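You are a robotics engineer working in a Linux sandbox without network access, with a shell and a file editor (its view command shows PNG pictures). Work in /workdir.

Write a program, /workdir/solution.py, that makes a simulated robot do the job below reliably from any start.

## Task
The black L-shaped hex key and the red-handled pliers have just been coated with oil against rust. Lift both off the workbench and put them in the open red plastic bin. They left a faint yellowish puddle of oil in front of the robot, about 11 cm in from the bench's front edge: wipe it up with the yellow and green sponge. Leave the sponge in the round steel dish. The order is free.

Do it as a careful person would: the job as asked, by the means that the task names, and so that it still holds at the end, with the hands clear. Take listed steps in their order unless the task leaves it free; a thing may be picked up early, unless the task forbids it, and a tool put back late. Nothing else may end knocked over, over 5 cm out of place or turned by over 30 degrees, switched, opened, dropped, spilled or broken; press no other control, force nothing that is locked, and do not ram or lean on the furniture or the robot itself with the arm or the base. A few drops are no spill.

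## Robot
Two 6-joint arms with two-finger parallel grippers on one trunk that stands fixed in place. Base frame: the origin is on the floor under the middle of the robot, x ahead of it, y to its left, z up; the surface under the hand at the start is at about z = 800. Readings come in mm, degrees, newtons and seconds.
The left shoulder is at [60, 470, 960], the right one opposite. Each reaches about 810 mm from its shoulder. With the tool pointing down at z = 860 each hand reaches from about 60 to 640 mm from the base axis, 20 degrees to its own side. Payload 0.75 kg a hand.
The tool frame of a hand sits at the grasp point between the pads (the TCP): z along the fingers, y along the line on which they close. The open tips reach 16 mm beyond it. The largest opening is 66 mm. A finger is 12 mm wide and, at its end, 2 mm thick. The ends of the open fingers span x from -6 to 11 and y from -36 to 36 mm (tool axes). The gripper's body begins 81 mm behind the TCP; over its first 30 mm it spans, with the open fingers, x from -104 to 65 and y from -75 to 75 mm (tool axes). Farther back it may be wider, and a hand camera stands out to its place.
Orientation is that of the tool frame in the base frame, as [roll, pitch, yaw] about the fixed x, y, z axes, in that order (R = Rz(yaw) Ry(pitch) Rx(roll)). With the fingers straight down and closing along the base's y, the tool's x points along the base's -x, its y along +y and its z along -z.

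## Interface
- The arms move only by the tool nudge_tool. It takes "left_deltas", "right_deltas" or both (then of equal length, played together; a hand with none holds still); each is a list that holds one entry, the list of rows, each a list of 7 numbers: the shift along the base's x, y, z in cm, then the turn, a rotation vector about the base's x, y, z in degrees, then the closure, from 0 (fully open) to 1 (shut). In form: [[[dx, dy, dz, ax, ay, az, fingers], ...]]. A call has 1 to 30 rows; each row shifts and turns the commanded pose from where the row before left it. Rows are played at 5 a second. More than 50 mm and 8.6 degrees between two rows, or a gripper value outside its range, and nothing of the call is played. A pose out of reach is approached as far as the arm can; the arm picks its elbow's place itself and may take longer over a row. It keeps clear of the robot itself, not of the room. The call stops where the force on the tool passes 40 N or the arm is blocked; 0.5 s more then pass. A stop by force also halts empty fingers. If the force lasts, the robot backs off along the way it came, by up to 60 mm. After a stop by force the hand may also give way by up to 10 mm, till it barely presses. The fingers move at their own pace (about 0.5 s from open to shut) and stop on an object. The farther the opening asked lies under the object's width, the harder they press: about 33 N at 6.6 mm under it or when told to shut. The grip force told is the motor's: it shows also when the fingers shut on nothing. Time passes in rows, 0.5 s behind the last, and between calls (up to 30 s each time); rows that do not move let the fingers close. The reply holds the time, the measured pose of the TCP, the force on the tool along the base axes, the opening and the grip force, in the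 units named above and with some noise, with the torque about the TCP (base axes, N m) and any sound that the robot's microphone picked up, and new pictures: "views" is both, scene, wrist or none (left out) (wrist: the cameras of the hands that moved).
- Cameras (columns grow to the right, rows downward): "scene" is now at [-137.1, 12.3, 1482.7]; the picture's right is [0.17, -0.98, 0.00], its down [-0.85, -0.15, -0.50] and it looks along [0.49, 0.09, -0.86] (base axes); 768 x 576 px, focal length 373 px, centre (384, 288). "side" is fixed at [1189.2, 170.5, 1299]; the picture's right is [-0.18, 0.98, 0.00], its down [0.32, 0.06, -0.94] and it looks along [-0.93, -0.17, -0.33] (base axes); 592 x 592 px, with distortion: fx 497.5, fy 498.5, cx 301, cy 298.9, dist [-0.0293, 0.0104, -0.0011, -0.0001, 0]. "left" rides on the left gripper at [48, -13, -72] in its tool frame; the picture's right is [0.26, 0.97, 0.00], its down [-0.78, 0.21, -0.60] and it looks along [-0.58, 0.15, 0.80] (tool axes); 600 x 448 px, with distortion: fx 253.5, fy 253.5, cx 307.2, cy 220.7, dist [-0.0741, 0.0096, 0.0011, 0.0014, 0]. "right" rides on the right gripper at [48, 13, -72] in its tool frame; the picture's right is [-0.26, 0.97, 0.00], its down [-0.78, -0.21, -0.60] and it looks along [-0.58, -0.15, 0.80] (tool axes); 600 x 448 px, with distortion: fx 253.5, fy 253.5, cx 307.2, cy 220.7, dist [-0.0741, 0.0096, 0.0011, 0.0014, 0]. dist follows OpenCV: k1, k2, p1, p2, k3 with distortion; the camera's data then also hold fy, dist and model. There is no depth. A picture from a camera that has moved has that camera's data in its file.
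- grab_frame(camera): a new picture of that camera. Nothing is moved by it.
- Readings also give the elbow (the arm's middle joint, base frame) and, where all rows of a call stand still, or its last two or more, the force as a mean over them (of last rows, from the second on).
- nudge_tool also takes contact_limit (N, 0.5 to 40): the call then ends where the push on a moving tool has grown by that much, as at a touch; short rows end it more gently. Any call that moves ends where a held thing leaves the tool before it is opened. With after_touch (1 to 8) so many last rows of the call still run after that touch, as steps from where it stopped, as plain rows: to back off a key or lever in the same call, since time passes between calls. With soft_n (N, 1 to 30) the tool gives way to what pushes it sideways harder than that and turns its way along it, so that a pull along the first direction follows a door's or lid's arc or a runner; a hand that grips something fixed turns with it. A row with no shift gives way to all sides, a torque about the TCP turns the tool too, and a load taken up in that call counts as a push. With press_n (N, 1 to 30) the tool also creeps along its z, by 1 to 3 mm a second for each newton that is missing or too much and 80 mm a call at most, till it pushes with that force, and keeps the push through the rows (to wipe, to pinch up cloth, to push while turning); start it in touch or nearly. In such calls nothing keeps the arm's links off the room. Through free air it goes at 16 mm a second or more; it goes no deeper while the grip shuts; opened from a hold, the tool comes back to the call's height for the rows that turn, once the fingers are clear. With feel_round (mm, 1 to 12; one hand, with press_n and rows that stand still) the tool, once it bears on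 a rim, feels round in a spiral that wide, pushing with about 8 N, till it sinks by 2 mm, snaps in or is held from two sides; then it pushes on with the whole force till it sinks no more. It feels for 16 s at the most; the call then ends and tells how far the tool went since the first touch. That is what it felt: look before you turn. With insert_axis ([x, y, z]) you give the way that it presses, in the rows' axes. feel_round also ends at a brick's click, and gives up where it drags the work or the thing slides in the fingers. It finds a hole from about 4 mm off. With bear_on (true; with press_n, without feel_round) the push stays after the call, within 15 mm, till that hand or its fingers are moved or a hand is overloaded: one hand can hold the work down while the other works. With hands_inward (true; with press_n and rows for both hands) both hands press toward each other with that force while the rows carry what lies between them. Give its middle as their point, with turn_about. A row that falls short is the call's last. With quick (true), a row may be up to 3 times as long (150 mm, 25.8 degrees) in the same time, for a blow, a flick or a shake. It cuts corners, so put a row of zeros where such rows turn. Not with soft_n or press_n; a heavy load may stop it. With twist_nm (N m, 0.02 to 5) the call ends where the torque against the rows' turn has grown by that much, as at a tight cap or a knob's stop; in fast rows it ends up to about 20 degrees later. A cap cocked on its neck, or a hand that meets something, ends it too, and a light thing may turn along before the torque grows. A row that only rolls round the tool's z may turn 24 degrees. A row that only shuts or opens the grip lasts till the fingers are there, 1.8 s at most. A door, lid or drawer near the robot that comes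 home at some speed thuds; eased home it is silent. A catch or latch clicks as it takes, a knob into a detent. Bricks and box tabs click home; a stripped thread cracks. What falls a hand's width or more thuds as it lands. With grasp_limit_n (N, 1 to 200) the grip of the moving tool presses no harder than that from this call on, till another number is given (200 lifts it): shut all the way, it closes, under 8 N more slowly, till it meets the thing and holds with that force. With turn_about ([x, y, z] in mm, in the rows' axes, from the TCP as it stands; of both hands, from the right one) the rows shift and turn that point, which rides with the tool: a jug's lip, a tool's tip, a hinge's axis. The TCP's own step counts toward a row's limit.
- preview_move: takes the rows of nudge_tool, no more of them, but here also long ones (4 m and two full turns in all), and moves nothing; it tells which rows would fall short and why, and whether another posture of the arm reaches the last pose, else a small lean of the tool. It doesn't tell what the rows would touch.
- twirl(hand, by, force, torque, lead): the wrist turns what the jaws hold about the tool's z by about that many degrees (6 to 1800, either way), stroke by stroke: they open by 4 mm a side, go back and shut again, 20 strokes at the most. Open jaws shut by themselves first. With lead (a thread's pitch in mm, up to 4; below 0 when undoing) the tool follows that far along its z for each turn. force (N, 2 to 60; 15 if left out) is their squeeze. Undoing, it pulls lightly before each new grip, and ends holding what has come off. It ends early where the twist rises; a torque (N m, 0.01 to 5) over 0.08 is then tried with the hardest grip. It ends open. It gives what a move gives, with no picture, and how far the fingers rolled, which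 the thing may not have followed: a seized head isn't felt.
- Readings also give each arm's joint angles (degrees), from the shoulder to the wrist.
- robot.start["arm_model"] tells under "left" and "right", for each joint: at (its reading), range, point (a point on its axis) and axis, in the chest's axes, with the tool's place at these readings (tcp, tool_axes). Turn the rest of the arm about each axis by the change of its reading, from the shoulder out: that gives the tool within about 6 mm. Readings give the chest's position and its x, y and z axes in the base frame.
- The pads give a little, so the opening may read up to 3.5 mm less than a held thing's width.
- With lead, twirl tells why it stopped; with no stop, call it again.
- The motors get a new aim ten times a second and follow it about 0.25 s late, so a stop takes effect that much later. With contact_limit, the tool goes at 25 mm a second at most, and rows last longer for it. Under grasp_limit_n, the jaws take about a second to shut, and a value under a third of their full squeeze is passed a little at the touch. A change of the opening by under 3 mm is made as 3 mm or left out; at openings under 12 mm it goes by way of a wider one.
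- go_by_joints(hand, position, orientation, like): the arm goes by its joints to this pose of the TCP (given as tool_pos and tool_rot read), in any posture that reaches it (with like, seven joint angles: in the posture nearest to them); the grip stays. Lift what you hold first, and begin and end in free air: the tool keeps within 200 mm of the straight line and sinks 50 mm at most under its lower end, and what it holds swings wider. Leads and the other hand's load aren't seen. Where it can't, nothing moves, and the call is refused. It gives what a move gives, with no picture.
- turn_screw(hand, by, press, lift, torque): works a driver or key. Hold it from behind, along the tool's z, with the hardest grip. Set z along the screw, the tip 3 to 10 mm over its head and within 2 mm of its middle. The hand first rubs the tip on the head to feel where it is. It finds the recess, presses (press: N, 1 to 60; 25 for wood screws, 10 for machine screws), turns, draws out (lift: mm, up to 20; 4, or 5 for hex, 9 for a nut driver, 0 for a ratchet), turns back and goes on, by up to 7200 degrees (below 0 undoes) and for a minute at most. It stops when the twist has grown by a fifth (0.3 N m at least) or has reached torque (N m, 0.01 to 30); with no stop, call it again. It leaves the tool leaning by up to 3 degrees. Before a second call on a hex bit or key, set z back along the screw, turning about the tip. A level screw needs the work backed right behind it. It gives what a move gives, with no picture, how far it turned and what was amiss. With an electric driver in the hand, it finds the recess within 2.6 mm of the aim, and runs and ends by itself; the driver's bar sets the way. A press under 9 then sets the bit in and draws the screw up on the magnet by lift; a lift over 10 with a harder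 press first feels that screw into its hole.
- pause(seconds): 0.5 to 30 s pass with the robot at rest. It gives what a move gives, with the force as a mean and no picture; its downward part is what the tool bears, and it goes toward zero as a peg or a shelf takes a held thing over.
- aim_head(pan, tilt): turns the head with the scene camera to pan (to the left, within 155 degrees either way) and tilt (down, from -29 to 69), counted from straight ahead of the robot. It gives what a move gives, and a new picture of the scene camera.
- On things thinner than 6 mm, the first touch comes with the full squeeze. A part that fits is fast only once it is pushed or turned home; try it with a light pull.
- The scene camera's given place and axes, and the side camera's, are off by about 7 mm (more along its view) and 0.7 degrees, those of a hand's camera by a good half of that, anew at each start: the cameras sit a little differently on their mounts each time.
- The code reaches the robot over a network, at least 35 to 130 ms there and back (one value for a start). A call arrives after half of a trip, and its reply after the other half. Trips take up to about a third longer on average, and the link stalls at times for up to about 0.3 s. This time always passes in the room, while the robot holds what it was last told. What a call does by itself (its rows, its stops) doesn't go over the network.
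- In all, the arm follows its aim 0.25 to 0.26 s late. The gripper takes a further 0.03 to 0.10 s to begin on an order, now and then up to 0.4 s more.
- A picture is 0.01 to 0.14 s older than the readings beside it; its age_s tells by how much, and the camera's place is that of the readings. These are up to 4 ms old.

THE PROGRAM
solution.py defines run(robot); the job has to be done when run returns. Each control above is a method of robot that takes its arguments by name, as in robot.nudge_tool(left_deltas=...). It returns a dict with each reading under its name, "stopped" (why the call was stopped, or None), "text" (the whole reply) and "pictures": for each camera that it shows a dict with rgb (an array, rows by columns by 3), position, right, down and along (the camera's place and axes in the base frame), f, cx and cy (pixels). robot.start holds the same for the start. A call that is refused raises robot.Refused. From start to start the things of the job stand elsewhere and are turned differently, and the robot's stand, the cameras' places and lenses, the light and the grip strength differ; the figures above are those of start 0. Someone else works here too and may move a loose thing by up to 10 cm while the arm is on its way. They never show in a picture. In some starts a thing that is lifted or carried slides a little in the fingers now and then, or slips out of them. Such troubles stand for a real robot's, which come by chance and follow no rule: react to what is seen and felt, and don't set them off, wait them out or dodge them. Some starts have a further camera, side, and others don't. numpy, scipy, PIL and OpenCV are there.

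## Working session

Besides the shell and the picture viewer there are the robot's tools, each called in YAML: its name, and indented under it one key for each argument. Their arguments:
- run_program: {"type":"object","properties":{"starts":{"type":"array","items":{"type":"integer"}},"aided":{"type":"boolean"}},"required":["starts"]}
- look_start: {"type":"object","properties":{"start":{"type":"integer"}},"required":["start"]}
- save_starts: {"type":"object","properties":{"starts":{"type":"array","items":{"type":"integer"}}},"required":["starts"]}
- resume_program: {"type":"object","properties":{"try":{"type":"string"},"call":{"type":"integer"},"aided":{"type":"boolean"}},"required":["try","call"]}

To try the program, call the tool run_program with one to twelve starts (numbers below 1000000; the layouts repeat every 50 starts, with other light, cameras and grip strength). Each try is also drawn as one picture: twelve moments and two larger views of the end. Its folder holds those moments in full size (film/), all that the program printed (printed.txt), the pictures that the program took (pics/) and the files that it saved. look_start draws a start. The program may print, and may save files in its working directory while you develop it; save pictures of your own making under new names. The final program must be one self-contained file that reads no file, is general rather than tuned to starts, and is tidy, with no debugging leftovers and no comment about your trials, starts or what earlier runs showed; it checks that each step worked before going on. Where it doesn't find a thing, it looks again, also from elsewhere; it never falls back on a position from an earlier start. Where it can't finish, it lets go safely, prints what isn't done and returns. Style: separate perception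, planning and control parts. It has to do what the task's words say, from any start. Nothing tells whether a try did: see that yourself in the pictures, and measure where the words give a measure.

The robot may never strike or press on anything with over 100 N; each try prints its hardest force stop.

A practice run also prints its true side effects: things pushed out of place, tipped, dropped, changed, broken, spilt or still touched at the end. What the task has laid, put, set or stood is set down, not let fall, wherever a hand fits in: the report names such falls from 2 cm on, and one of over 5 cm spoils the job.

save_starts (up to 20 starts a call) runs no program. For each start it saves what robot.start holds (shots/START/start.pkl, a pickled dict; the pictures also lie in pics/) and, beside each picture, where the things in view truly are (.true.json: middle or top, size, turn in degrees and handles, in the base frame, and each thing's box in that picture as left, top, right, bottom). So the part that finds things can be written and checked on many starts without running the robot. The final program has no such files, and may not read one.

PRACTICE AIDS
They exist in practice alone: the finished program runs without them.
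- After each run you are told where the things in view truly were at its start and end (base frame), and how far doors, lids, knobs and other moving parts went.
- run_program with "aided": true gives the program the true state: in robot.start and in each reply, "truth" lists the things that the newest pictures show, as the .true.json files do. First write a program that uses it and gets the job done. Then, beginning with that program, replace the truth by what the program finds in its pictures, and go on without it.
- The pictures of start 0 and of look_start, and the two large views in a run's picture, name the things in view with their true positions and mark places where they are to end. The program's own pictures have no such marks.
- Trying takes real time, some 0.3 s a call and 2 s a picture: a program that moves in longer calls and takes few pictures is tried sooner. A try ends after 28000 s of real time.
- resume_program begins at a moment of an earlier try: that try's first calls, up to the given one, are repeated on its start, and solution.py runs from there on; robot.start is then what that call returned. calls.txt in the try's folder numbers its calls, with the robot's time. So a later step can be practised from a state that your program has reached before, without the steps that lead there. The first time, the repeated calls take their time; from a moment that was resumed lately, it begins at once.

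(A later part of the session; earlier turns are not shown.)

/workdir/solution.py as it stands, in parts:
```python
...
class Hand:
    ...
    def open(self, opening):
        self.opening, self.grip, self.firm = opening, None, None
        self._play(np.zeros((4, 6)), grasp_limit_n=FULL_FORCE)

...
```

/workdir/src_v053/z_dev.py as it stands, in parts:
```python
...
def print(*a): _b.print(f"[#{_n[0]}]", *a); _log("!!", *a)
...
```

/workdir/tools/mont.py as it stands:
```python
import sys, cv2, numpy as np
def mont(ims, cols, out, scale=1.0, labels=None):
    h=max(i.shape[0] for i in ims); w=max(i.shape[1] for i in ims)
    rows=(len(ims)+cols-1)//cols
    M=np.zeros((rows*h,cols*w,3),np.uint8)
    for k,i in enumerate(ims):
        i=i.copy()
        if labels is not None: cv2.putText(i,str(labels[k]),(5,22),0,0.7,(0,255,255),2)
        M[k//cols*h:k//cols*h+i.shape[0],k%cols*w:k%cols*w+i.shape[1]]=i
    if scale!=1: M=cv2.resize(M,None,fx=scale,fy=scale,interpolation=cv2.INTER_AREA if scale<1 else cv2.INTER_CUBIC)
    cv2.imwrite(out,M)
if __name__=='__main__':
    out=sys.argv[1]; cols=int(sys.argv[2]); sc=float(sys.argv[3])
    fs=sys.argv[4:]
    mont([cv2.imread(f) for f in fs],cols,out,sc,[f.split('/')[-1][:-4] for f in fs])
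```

run_program:
  starts: [447,442,531,608,719]

```text
start 447: the program ran to its end; ended at 552 s after 416 calls; force stops 0; side effects: none; picture: runs/053_start447/film.png
truly, at the start (base frame, mm): hex key middle [515.0, 166.0, 805.0], turned 17.0 degrees; parts bin middle [313.0, 384.0, 862.0], turned 10.0 degrees; pliers middle [406.0, 8.0, 808.0], turned -103.0 degrees; sponge middle [259.0, -135.0, 816.0]; steel parts dish middle [437.0, -273.0, 821.0], turned 1.0 degrees; new pump inlet nut middle [611.0, -7.0, 937.0], turned to -0.0 degrees (shut 0.0, open 360.0)
truly, at the end (base frame, mm): hex key middle [311.0, 383.0, 809.0], turned 130.0 degrees; parts bin middle [313.0, 384.0, 862.0], turned 10.0 degrees; pliers middle [302.0, 407.0, 816.0], turned -79.0 degrees; sponge middle [439.0, -273.0, 830.0]; steel parts dish middle [437.0, -273.0, 821.0], turned 1.0 degrees; right washer wheel middle [636.0, 536.0, 953.0], turned to 0.0 degrees (shut 0.0, open 360.0)
truly, parts that move: new pump inlet nut turns from 0 (shut) to 360 (open) degrees: -0 at the start, -0 to -0 on the way, -0 at the end; right washer wheel turns from 0 (shut) to 360 (open) degrees: 0 at the start, 0 to 0 on the way, 0 at the end; new pump soap barb slides from 0 (shut) to 0 (open) mm: 0 at the start, 0 to 0 on the way, 0 at the end
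Looking again: the sponge slid in the fingers.
Done.

start 442: the program ran to its end; ended at 502 s after 380 calls; force stops 0; side effects: none; picture: runs/053_start442/film.png
truly, at the start (base frame, mm): hex key middle [545.0, 52.0, 805.0], turned -62.0 degrees; parts bin middle [356.0, 114.0, 862.0], turned -164.0 degrees; pliers middle [451.0, -138.0, 808.0], turned 0.0 degrees; sponge middle [428.0, -228.0, 816.0]; steel parts dish middle [460.0, -407.0, 821.0], turned 69.0 degrees; right washer wheel middle [685.0, 387.0, 953.0], turned to 0.0 degrees (shut 0.0, open 360.0); hose coupler middle [743.0, 646.0, 1169.0], turned -135.0 degrees; new pump inlet nut middle [661.0, -157.0, 937.0], turned to -0.0 degrees (shut 0.0, open 360.0); dipstick middle [818.0, 437.0, 1101.0], turned -124.0 degrees; oil filler neck middle [830.0, 439.0, 1090.0], slid to -0.0 (shut 0.0, open 0.0); fuel tank middle [820.0, 528.0, 1192.0], slid to -0.0 (shut 0.0, open 0.0); pump bolt middle [645.0, 688.0, 806.0], turned -138.0 degrees
truly, at the end (base frame, mm): hex key middle [384.0, 69.0, 809.0], turned -43.0 degrees; parts bin middle [358.0, 113.0, 862.0], turned -164.0 degrees; pliers middle [369.0, 115.0, 818.0], turned 109.0 degrees; sponge middle [463.0, -420.0, 830.0]; steel parts dish middle [460.0, -407.0, 821.0], turned 69.0 degrees; right washer wheel middle [685.0, 387.0, 953.0], turned to 0.0 degrees (shut 0.0, open 360.0)
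truly, parts that move: right washer wheel turns from 0 (shut) to 360 (open) degrees: 0 at the start, 0 to 0 on the way, 0 at the end; new pump inlet nut turns from 0 (shut) to 360 (open) degrees: -0 at the start, -0 to -0 on the way, -0 at the end; oil filler neck slides from 0 (shut) to 0 (open) mm: -0 at the start, -0 to -0 on the way, -0 at the end; fuel tank slides from 0 (shut) to 0 (open) mm: -0 at the start, -0 to -0 on the way, -0 at the end; new pump soap barb slides from 0 (shut) to 0 (open) mm: 0 at the start, 0 to 0 on the way, 0 at the end
Done.

start 531: the program ran to its end; ended at 382 s after 284 calls; force stops 0; side effects: none; picture: runs/053_start531/film.png
truly, at the start (base frame, mm): hex key middle [559.0, 68.0, 805.0], turned 15.0 degrees; parts bin middle [373.0, 336.0, 862.0], turned 64.0 degrees; pliers middle [442.0, -30.0, 808.0], turned 2.0 degrees; sponge middle [358.0, -183.0, 816.0]; steel parts dish middle [519.0, -303.0, 821.0], turned 81.0 degrees; new pump inlet nut middle [661.0, -57.0, 937.0], turned to -0.0 degrees (shut 0.0, open 360.0)
truly, at the end (base frame, mm): hex key middle [401.0, 336.0, 809.0], turned -7.0 degrees; parts bin middle [373.0, 336.0, 862.0], turned 64.0 degrees; pliers middle [386.0, 337.0, 821.0], turned 157.0 degrees; sponge middle [523.0, -303.0, 830.0]; steel parts dish middle [519.0, -303.0, 821.0], turned 81.0 degrees
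truly, parts that move: new pump inlet nut turns from 0 (shut) to 360 (open) degrees: -0 at the start, -0 to -0 on the way, -0 at the end; new pump soap barb slides from 0 (shut) to 0 (open) mm: 0 at the start, 0 to 0 on the way, 0 at the end; right washer wheel turns from 0 (shut) to 360 (open) degrees: 0 at the start, 0 to 0 on the way, 0 at the end
Done.

start 608: the program ran to its end; ended at 479 s after 361 calls; force stops 0; side effects: pliers was let fall 2 cm into its place; picture: runs/053_start608/film.png
truly, at the start (base frame, mm): hex key middle [446.0, 52.0, 805.0], turned 137.0 degrees; parts bin middle [334.0, 322.0, 862.0], turned 26.0 degrees; pliers middle [401.0, -38.0, 808.0], turned 0.0 degrees; sponge middle [292.0, -188.0, 816.0]; steel parts dish middle [449.0, -183.0, 821.0], turned 81.0 degrees; new pump inlet nut middle [611.0, -57.0, 937.0], turned to -0.0 degrees (shut 0.0, open 360.0)
truly, at the end (base frame, mm): hex key middle [361.0, 300.0, 809.0], turned -166.0 degrees; parts bin middle [334.0, 322.0, 862.0], turned 26.0 degrees; pliers middle [323.0, 326.0, 814.0], turned -63.0 degrees; sponge middle [455.0, -187.0, 830.0]; steel parts dish middle [449.0, -183.0, 821.0], turned 81.0 degrees; right washer wheel middle [635.0, 487.0, 953.0], turned to 0.0 degrees (shut 0.0, open 360.0)
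truly, parts that move: new pump inlet nut turns from 0 (shut) to 360 (open) degrees: -0 at the start, -0 to -0 on the way, -0 at the end; right washer wheel turns from 0 (shut) to 360 (open) degrees: 0 at the start, 0 to 0 on the way, 0 at the end; new pump soap barb slides from 0 (shut) to 0 (open) mm: 0 at the start, 0 to 0 on the way, 0 at the end
Looking again: a close look showed the pliers elsewhere.
Done.

start 719: the program ran to its end; ended at 466 s after 337 calls; force stops 0; side effects: none; picture: runs/053_start719/film.png
truly, at the start (base frame, mm): hex key middle [459.0, 14.0, 805.0], turned 131.0 degrees; parts bin middle [282.0, 261.0, 862.0], turned 7.0 degrees; pliers middle [405.0, -83.0, 808.0], turned -176.0 degrees; sponge middle [341.0, -279.0, 816.0]; steel parts dish middle [487.0, -351.0, 821.0], turned 92.0 degrees; new pump inlet nut middle [611.0, -107.0, 937.0], turned to -0.0 degrees (shut 0.0, open 360.0); new pump soap barb middle [703.0, -184.0, 880.0], slid to 0.0 (shut 0.0, open 0.0)
truly, at the end (base frame, mm): hex key middle [293.0, 227.0, 809.0], turned 172.0 degrees; parts bin middle [282.0, 261.0, 862.0], turned 7.0 degrees; pliers middle [271.0, 268.0, 814.0], turned -85.0 degrees; sponge middle [487.0, -353.0, 830.0]; steel parts dish middle [487.0, -351.0, 821.0], turned 92.0 degrees; right washer wheel middle [635.0, 437.0, 953.0], turned to 0.0 degrees (shut 0.0, open 360.0)
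truly, parts that move: new pump inlet nut turns from 0 (shut) to 360 (open) degrees: -0 at the start, -0 to -0 on the way, -0 at the end; new pump soap barb slides from 0 (shut) to 0 (open) mm: 0 at the start, 0 to 0 on the way, 0 at the end; right washer wheel turns from 0 (shut) to 360 (open) degrees: 0 at the start, 0 to 0 on the way, 0 at the end
Done.
```

```bash
cd /workdir && python tools/oilcheck.py 053_start447 053_start442 053_start531 053_start608 053_start719
```

```text
(no output)
```

View /workdir/view/m.png

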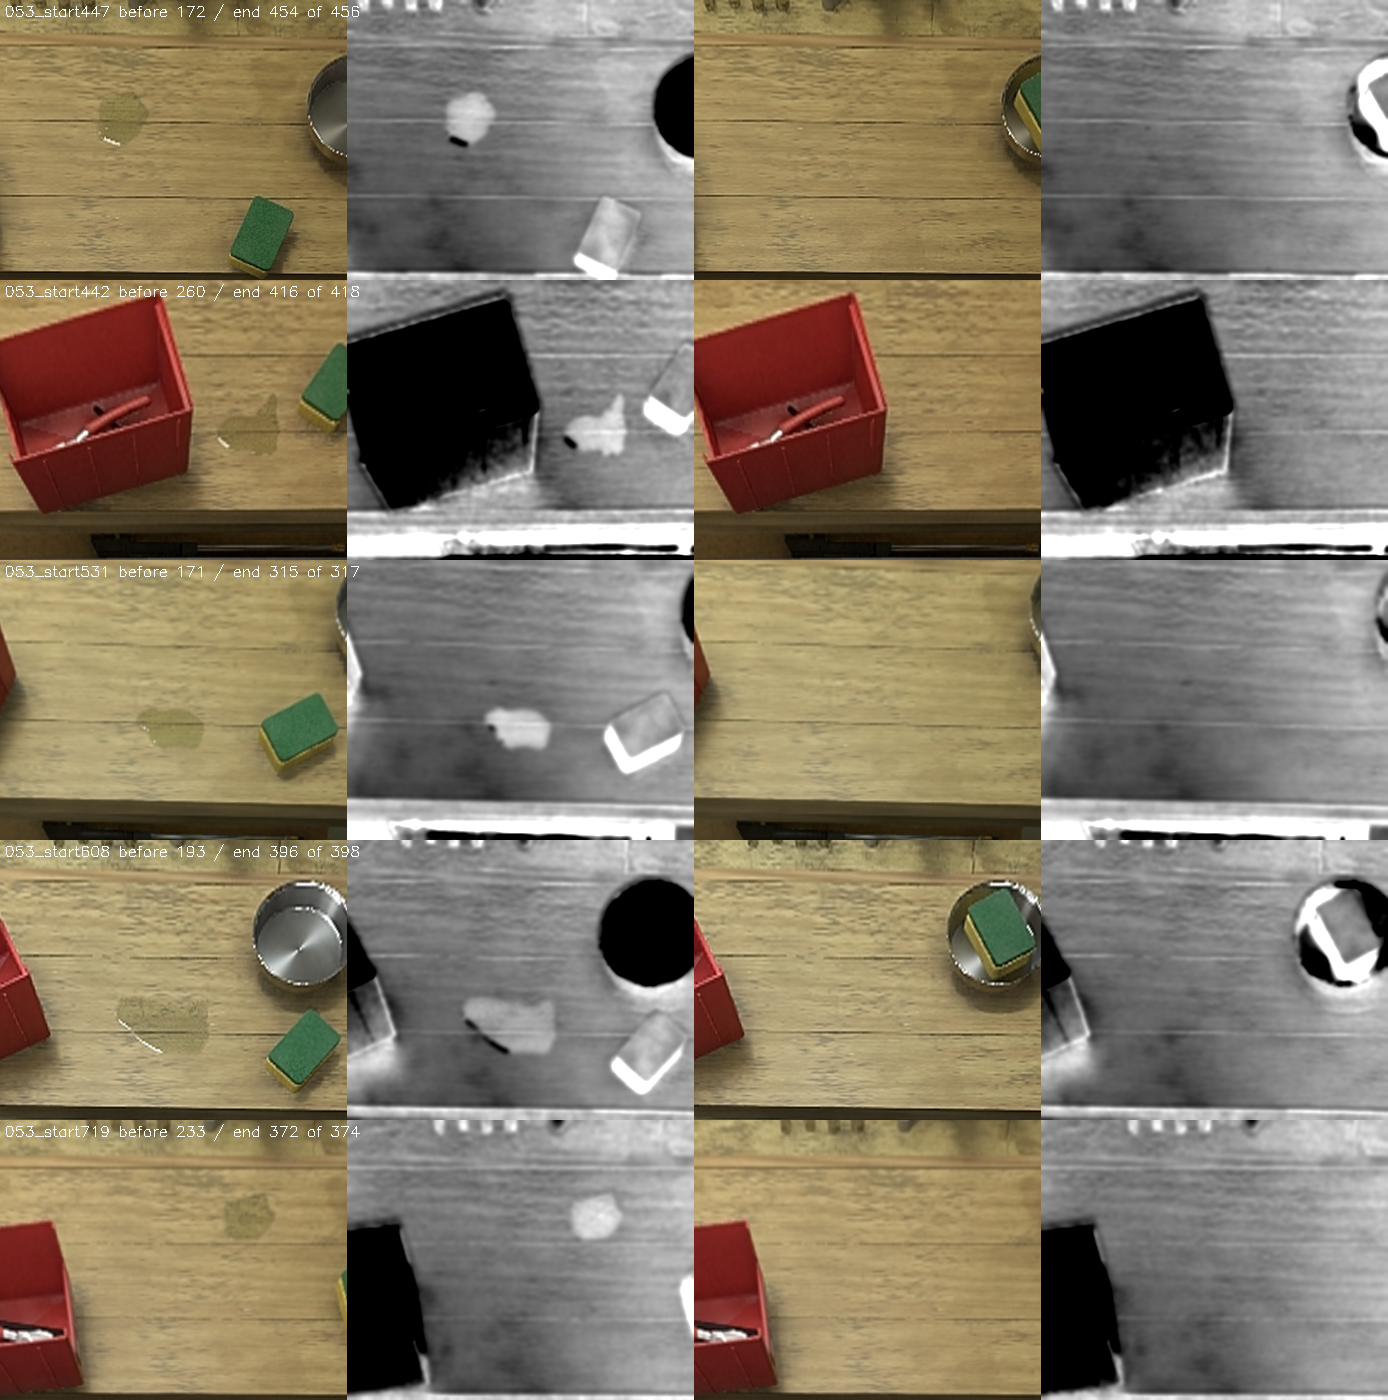

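run_program:
  starts: [823,937,1004,1112,1253]

```text
start 823: the program ran to its end; ended at 390 s after 288 calls; force stops 0; side effects: none; picture: runs/054_start823/film.png
truly, at the start (base frame, mm): hex key middle [465.0, 105.0, 805.0], turned 117.0 degrees; parts bin middle [364.0, 319.0, 862.0], turned -89.0 degrees; pliers middle [451.0, -38.0, 808.0], turned 0.0 degrees; sponge middle [324.0, -240.0, 816.0]; steel parts dish middle [486.0, -251.0, 821.0], turned -111.0 degrees; new pump inlet nut middle [661.0, -57.0, 937.0], turned to -0.0 degrees (shut 0.0, open 360.0)
truly, at the end (base frame, mm): hex key middle [359.0, 325.0, 809.0], turned 29.0 degrees; parts bin middle [357.0, 317.0, 862.0], turned -89.0 degrees; pliers middle [375.0, 329.0, 816.0], turned -179.0 degrees; sponge middle [493.0, -262.0, 830.0]; steel parts dish middle [486.0, -251.0, 821.0], turned -110.0 degrees
truly, parts that move: new pump inlet nut turns from 0 (shut) to 360 (open) degrees: -0 at the start, -0 to -0 on the way, -0 at the end; new pump soap barb slides from 0 (shut) to 0 (open) mm: 0 at the start, 0 to 0 on the way, 0 at the end; right washer wheel turns from 0 (shut) to 360 (open) degrees: 0 at the start, 0 to 0 on the way, 0 at the end
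Done.

start 937: the program ran to its end; ended at 471 s after 354 calls; force stops 0; side effects: pliers was let fall 2 cm into its place; picture: runs/054_start937/film.png
truly, at the start (base frame, mm): hex key middle [445.0, 31.0, 805.0], turned 179.0 degrees; parts bin middle [400.0, 230.0, 862.0], turned 0.0 degrees; pliers middle [413.0, -79.0, 808.0], turned -5.0 degrees; sponge middle [327.0, -308.0, 816.0]; steel parts dish middle [474.0, -227.0, 821.0], turned 1.0 degrees; new pump inlet nut middle [611.0, -107.0, 937.0], turned to -0.0 degrees (shut 0.0, open 360.0); socket middle [615.0, 58.0, 813.0], turned -75.0 degrees; socket middle [619.0, 22.0, 813.0], turned -55.0 degrees
truly, at the end (base frame, mm): hex key middle [406.0, 241.0, 809.0], turned -58.0 degrees; parts bin middle [401.0, 228.0, 862.0], turned 0.0 degrees; pliers middle [411.0, 231.0, 817.0], turned 93.0 degrees; sponge middle [477.0, -224.0, 830.0]; steel parts dish middle [474.0, -227.0, 821.0], turned 1.0 degrees; right washer wheel middle [635.0, 437.0, 953.0], turned to 0.0 degrees (shut 0.0, open 360.0)
truly, parts that move: new pump inlet nut turns from 0 (shut) to 360 (open) degrees: -0 at the start, -0 to -0 on the way, -0 at the end; right washer wheel turns from 0 (shut) to 360 (open) degrees: 0 at the start, 0 to 0 on the way, 0 at the end; new pump soap barb slides from 0 (shut) to 0 (open) mm: 0 at the start, 0 to 0 on the way, 0 at the end; oil filler neck slides from 0 (shut) to 0 (open) mm: -0 at the start, -0 to -0 on the way, -0 at the end
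Done.

start 1004: the program ran to its end; ended at 493 s after 358 calls; force stops 0; side effects: none; picture: runs/054_start1004/film.png
truly, at the start (base frame, mm): hex key middle [478.0, 5.0, 805.0], turned -142.0 degrees; parts bin middle [381.0, 199.0, 862.0], turned 179.0 degrees; pliers middle [401.0, -88.0, 808.0], turned 0.0 degrees; sponge middle [375.0, -256.0, 816.0]; steel parts dish middle [515.0, -311.0, 821.0], turned -91.0 degrees; new pump inlet nut middle [611.0, -107.0, 937.0], turned to -0.0 degrees (shut 0.0, open 360.0); socket middle [615.0, 58.0, 813.0], turned -75.0 degrees; socket middle [619.0, 22.0, 813.0], turned -55.0 degrees; socket middle [619.0, 94.0, 813.0], turned -95.0 degrees; socket middle [615.0, 130.0, 813.0], turned -115.0 degrees
truly, at the end (base frame, mm): hex key middle [377.0, 188.0, 809.0], turned 122.0 degrees; parts bin middle [381.0, 199.0, 862.0], turned 179.0 degrees; pliers middle [387.0, 195.0, 819.0], turned 92.0 degrees; sponge middle [518.0, -312.0, 830.0]; steel parts dish middle [515.0, -311.0, 821.0], turned -91.0 degrees; right washer wheel middle [635.0, 437.0, 953.0], turned to 0.0 degrees (shut 0.0, open 360.0)
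truly, parts that move: new pump inlet nut turns from 0 (shut) to 360 (open) degrees: -0 at the start, -0 to -0 on the way, -0 at the end; right washer wheel turns from 0 (shut) to 360 (open) degrees: 0 at the start, 0 to 0 on the way, 0 at the end; new pump soap barb slides from 0 (shut) to 0 (open) mm: 0 at the start, 0 to 0 on the way, 0 at the end
Done.

start 1112: the program ran to its end; ended at 611 s after 458 calls; force stops 0; side effects: none; picture: runs/054_start1112/film.png
truly, at the start (base frame, mm): hex key middle [509.0, 100.0, 805.0], turned 64.0 degrees; parts bin middle [300.0, 151.0, 862.0], turned 6.0 degrees; pliers middle [406.0, -78.0, 808.0], turned -173.0 degrees; sponge middle [345.0, -206.0, 816.0]; steel parts dish middle [490.0, -250.0, 821.0], turned -90.0 degrees; new pump inlet nut middle [611.0, -107.0, 937.0], turned to -0.0 degrees (shut 0.0, open 360.0); socket middle [615.0, 58.0, 813.0], turned -75.0 degrees; socket middle [619.0, 94.0, 813.0], turned -95.0 degrees; socket middle [615.0, 130.0, 813.0], turned -115.0 degrees
truly, at the end (base frame, mm): hex key middle [289.0, 182.0, 809.0], turned 124.0 degrees; parts bin middle [299.0, 153.0, 862.0], turned 6.0 degrees; pliers middle [285.0, 169.0, 820.0], turned -87.0 degrees; sponge middle [494.0, -245.0, 830.0]; steel parts dish middle [490.0, -250.0, 821.0], turned -90.0 degrees; right washer wheel middle [635.0, 437.0, 953.0], turned to 0.0 degrees (shut 0.0, open 360.0)
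truly, parts that move: new pump inlet nut turns from 0 (shut) to 360 (open) degrees: -0 at the start, -0 to -0 on the way, -0 at the end; right washer wheel turns from 0 (shut) to 360 (open) degrees: 0 at the start, 0 to 0 on the way, 0 at the end; new pump soap barb slides from 0 (shut) to 0 (open) mm: 0 at the start, 0 to 0 on the way, 0 at the end
Looking again: the hex key slipped out of the fingers.
Looking again: the pliers slipped out of the fingers.
Done.

start 1253: the program ran to its end; ended at 436 s after 307 calls; force stops 0; side effects: pliers was let fall 3 cm into its place; picture: runs/054_start1253/film.png
truly, at the start (base frame, mm): hex key middle [547.0, -36.0, 805.0], turned 121.0 degrees; parts bin middle [372.0, 80.0, 862.0], turned 1.0 degrees; pliers middle [451.0, -138.0, 808.0], turned 0.0 degrees; sponge middle [400.0, -342.0, 816.0]; steel parts dish middle [540.0, -300.0, 821.0], turned -90.0 degrees; new pump inlet nut middle [661.0, -157.0, 937.0], turned to -0.0 degrees (shut 0.0, open 360.0)
truly, at the end (base frame, mm): hex key middle [371.0, 122.0, 809.0], turned 13.0 degrees; parts bin middle [371.0, 78.0, 862.0], turned 1.0 degrees; pliers middle [360.0, 72.0, 820.0], turned -109.0 degrees; sponge middle [542.0, -295.0, 830.0]; steel parts dish middle [540.0, -300.0, 821.0], turned -90.0 degrees; right washer wheel middle [686.0, 386.0, 953.0], turned to 0.0 degrees (shut 0.0, open 360.0)
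truly, parts that move: new pump inlet nut turns from 0 (shut) to 360 (open) degrees: -0 at the start, -0 to -0 on the way, -0 at the end; right washer wheel turns from 0 (shut) to 360 (open) degrees: 0 at the start, 0 to 0 on the way, 0 at the end; new pump soap barb slides from 0 (shut) to 0 (open) mm: 0 at the start, 0 to 0 on the way, 0 at the end
Done.
```

```bash
cd /workdir && python tools/oilcheck.py 054_start823 054_start937 054_start1004 054_start1112 054_start1253 && python - <<'E'
import glob,cv2,numpy as np,sys
sys.path.insert(0,'tools')
from mont import mont
ims=[];lab=[]
for d in sorted(glob.glob('runs/05[34]_*')):
    f=sorted(glob.glob(d+'/pics/*_scene.png'))[-1]
    ims.append(cv2.imread(f)[120:420,40:730]); lab.append(d[9:])
mont(ims,2,'view/ends.png',1,lab)
E
grep -h -i "thud\|left the tool" runs/054_start1112/calls.txt | head; ls runs/054_start1112/pics | grep -v json | tr '\n' ' '
```

```text
000_left.png 000_right.png 000_scene.png 000_side.png 004_scene.png 005_scene.png 006_left.png 007_right.png 008_scene.png 009_scene.png 012_scene.png 013_left.png 025_left.png 031_left.png 059_scene.png 062_scene.png 063_left.png 075_left.png 081_left.png 106_scene.png 107_left.png 125_scene.png 143_left.png 147_scene.png 148_right.png 154_right.png 159_right.png 183_scene.png 185_scene.png 186_right.png 192_right.png 198_right.png 222_scene.png 223_right.png 232_scene.png 250_scene.png 251_left.png 260_left.png 267_left.png 292_scene.png 293_left.png 310_scene.png 321_left.png 323_scene.png 324_scene.png 325_scene.png 327_scene.png 328_right.png 334_right.png 339_right.png 345_right.png 349_right.png 361_scene.png 362_right.png 371_scene.png 452_scene.png 453_right.png 472_scene.png 487_right.png 489_right.png 490_right.png 493_scene.png 494_scene.png 495_scene.png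 
```

View /workdir/view/m.png

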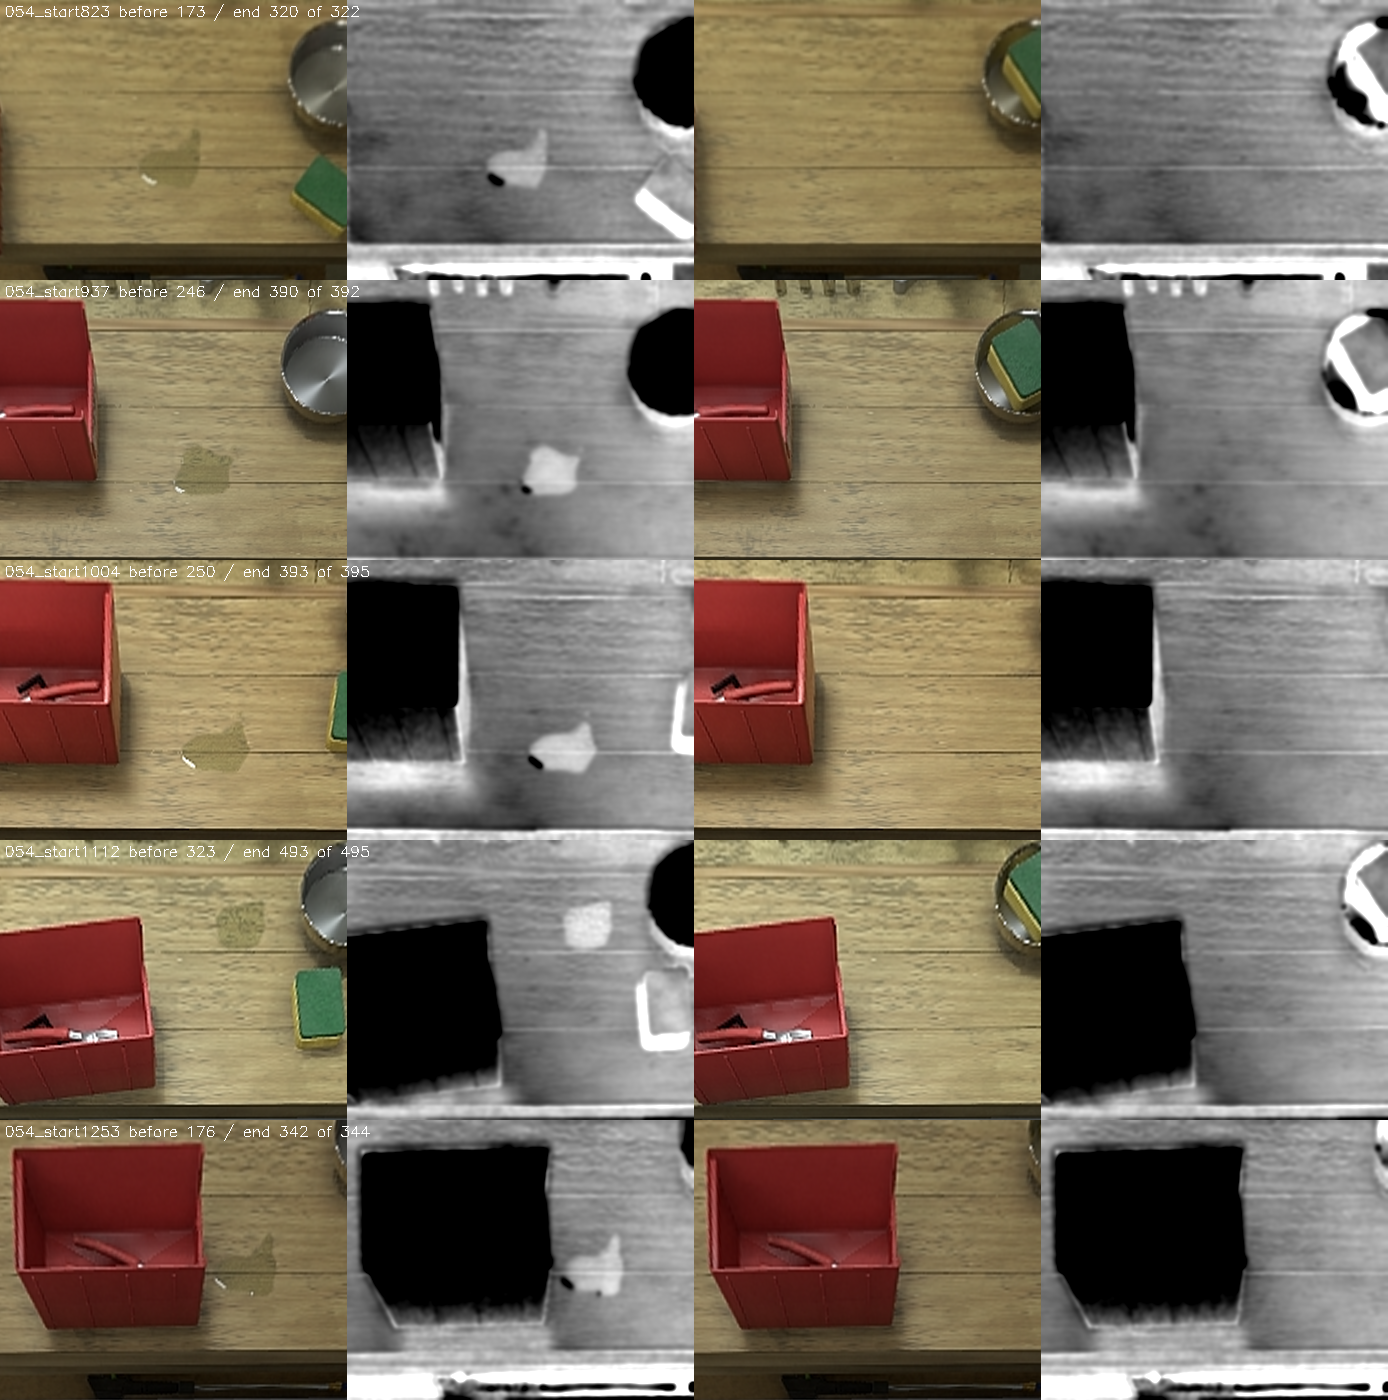

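View /workdir/view/ends.png

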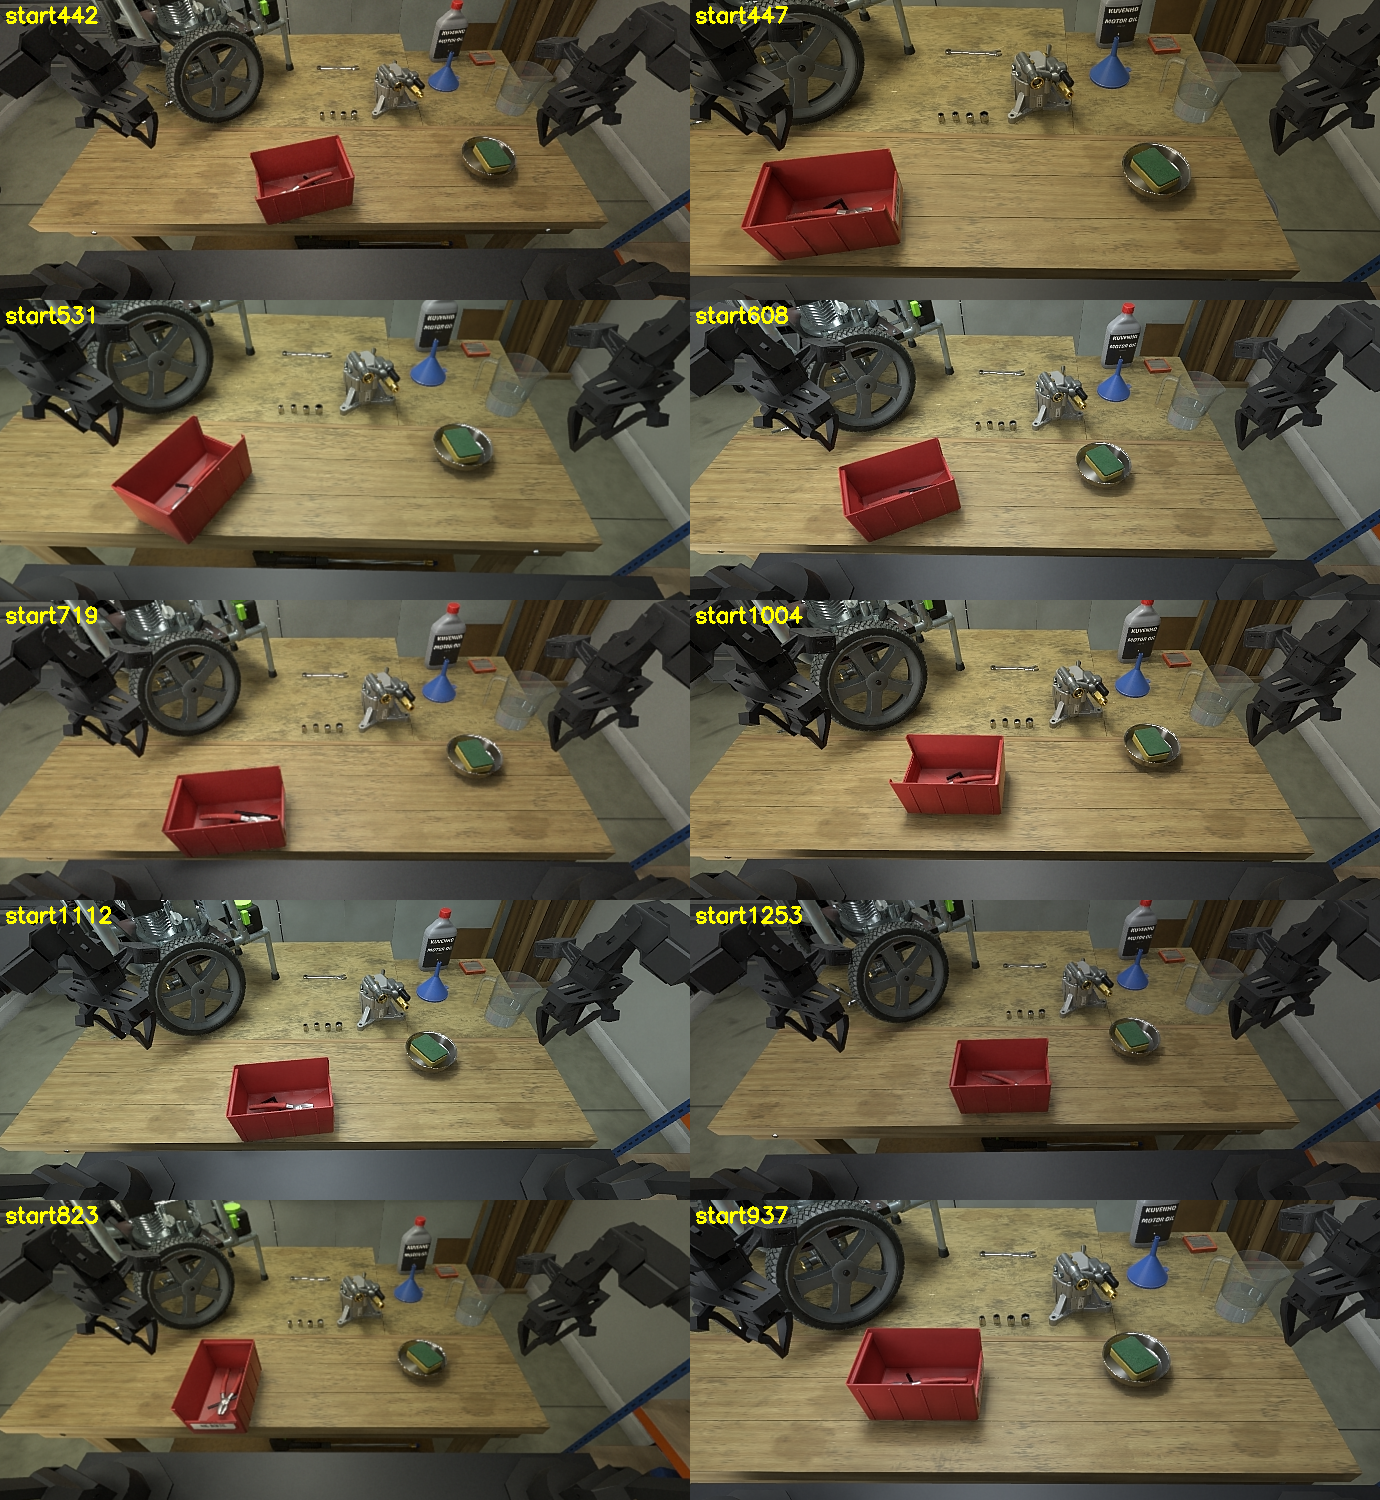

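```bash
cd /workdir && md5sum solution.py solution_v053.py && python3 -c "import ast;ast.parse(open('solution.py').read());print('parses')" && wc -l solution.py && grep -nE "truth|open\(|imwrite|pickle|np\.load|np\.save" solution.py | head
```

```text
97bfd65d4e539fb9fd3467b706f8e792  solution.py
97bfd65d4e539fb9fd3467b706f8e792  solution_v053.py
parses
1870 solution.py
1402:    def open(self, opening):
1410:        self.open(opening)
1633:            hand.open(grip.hold.widths[1] + 2)
1646:        hand.open(MAX_OPENING - 8)
1647:        hand.open(MAX_OPENING)
1686:            hand.open(grip.hold.release)
```

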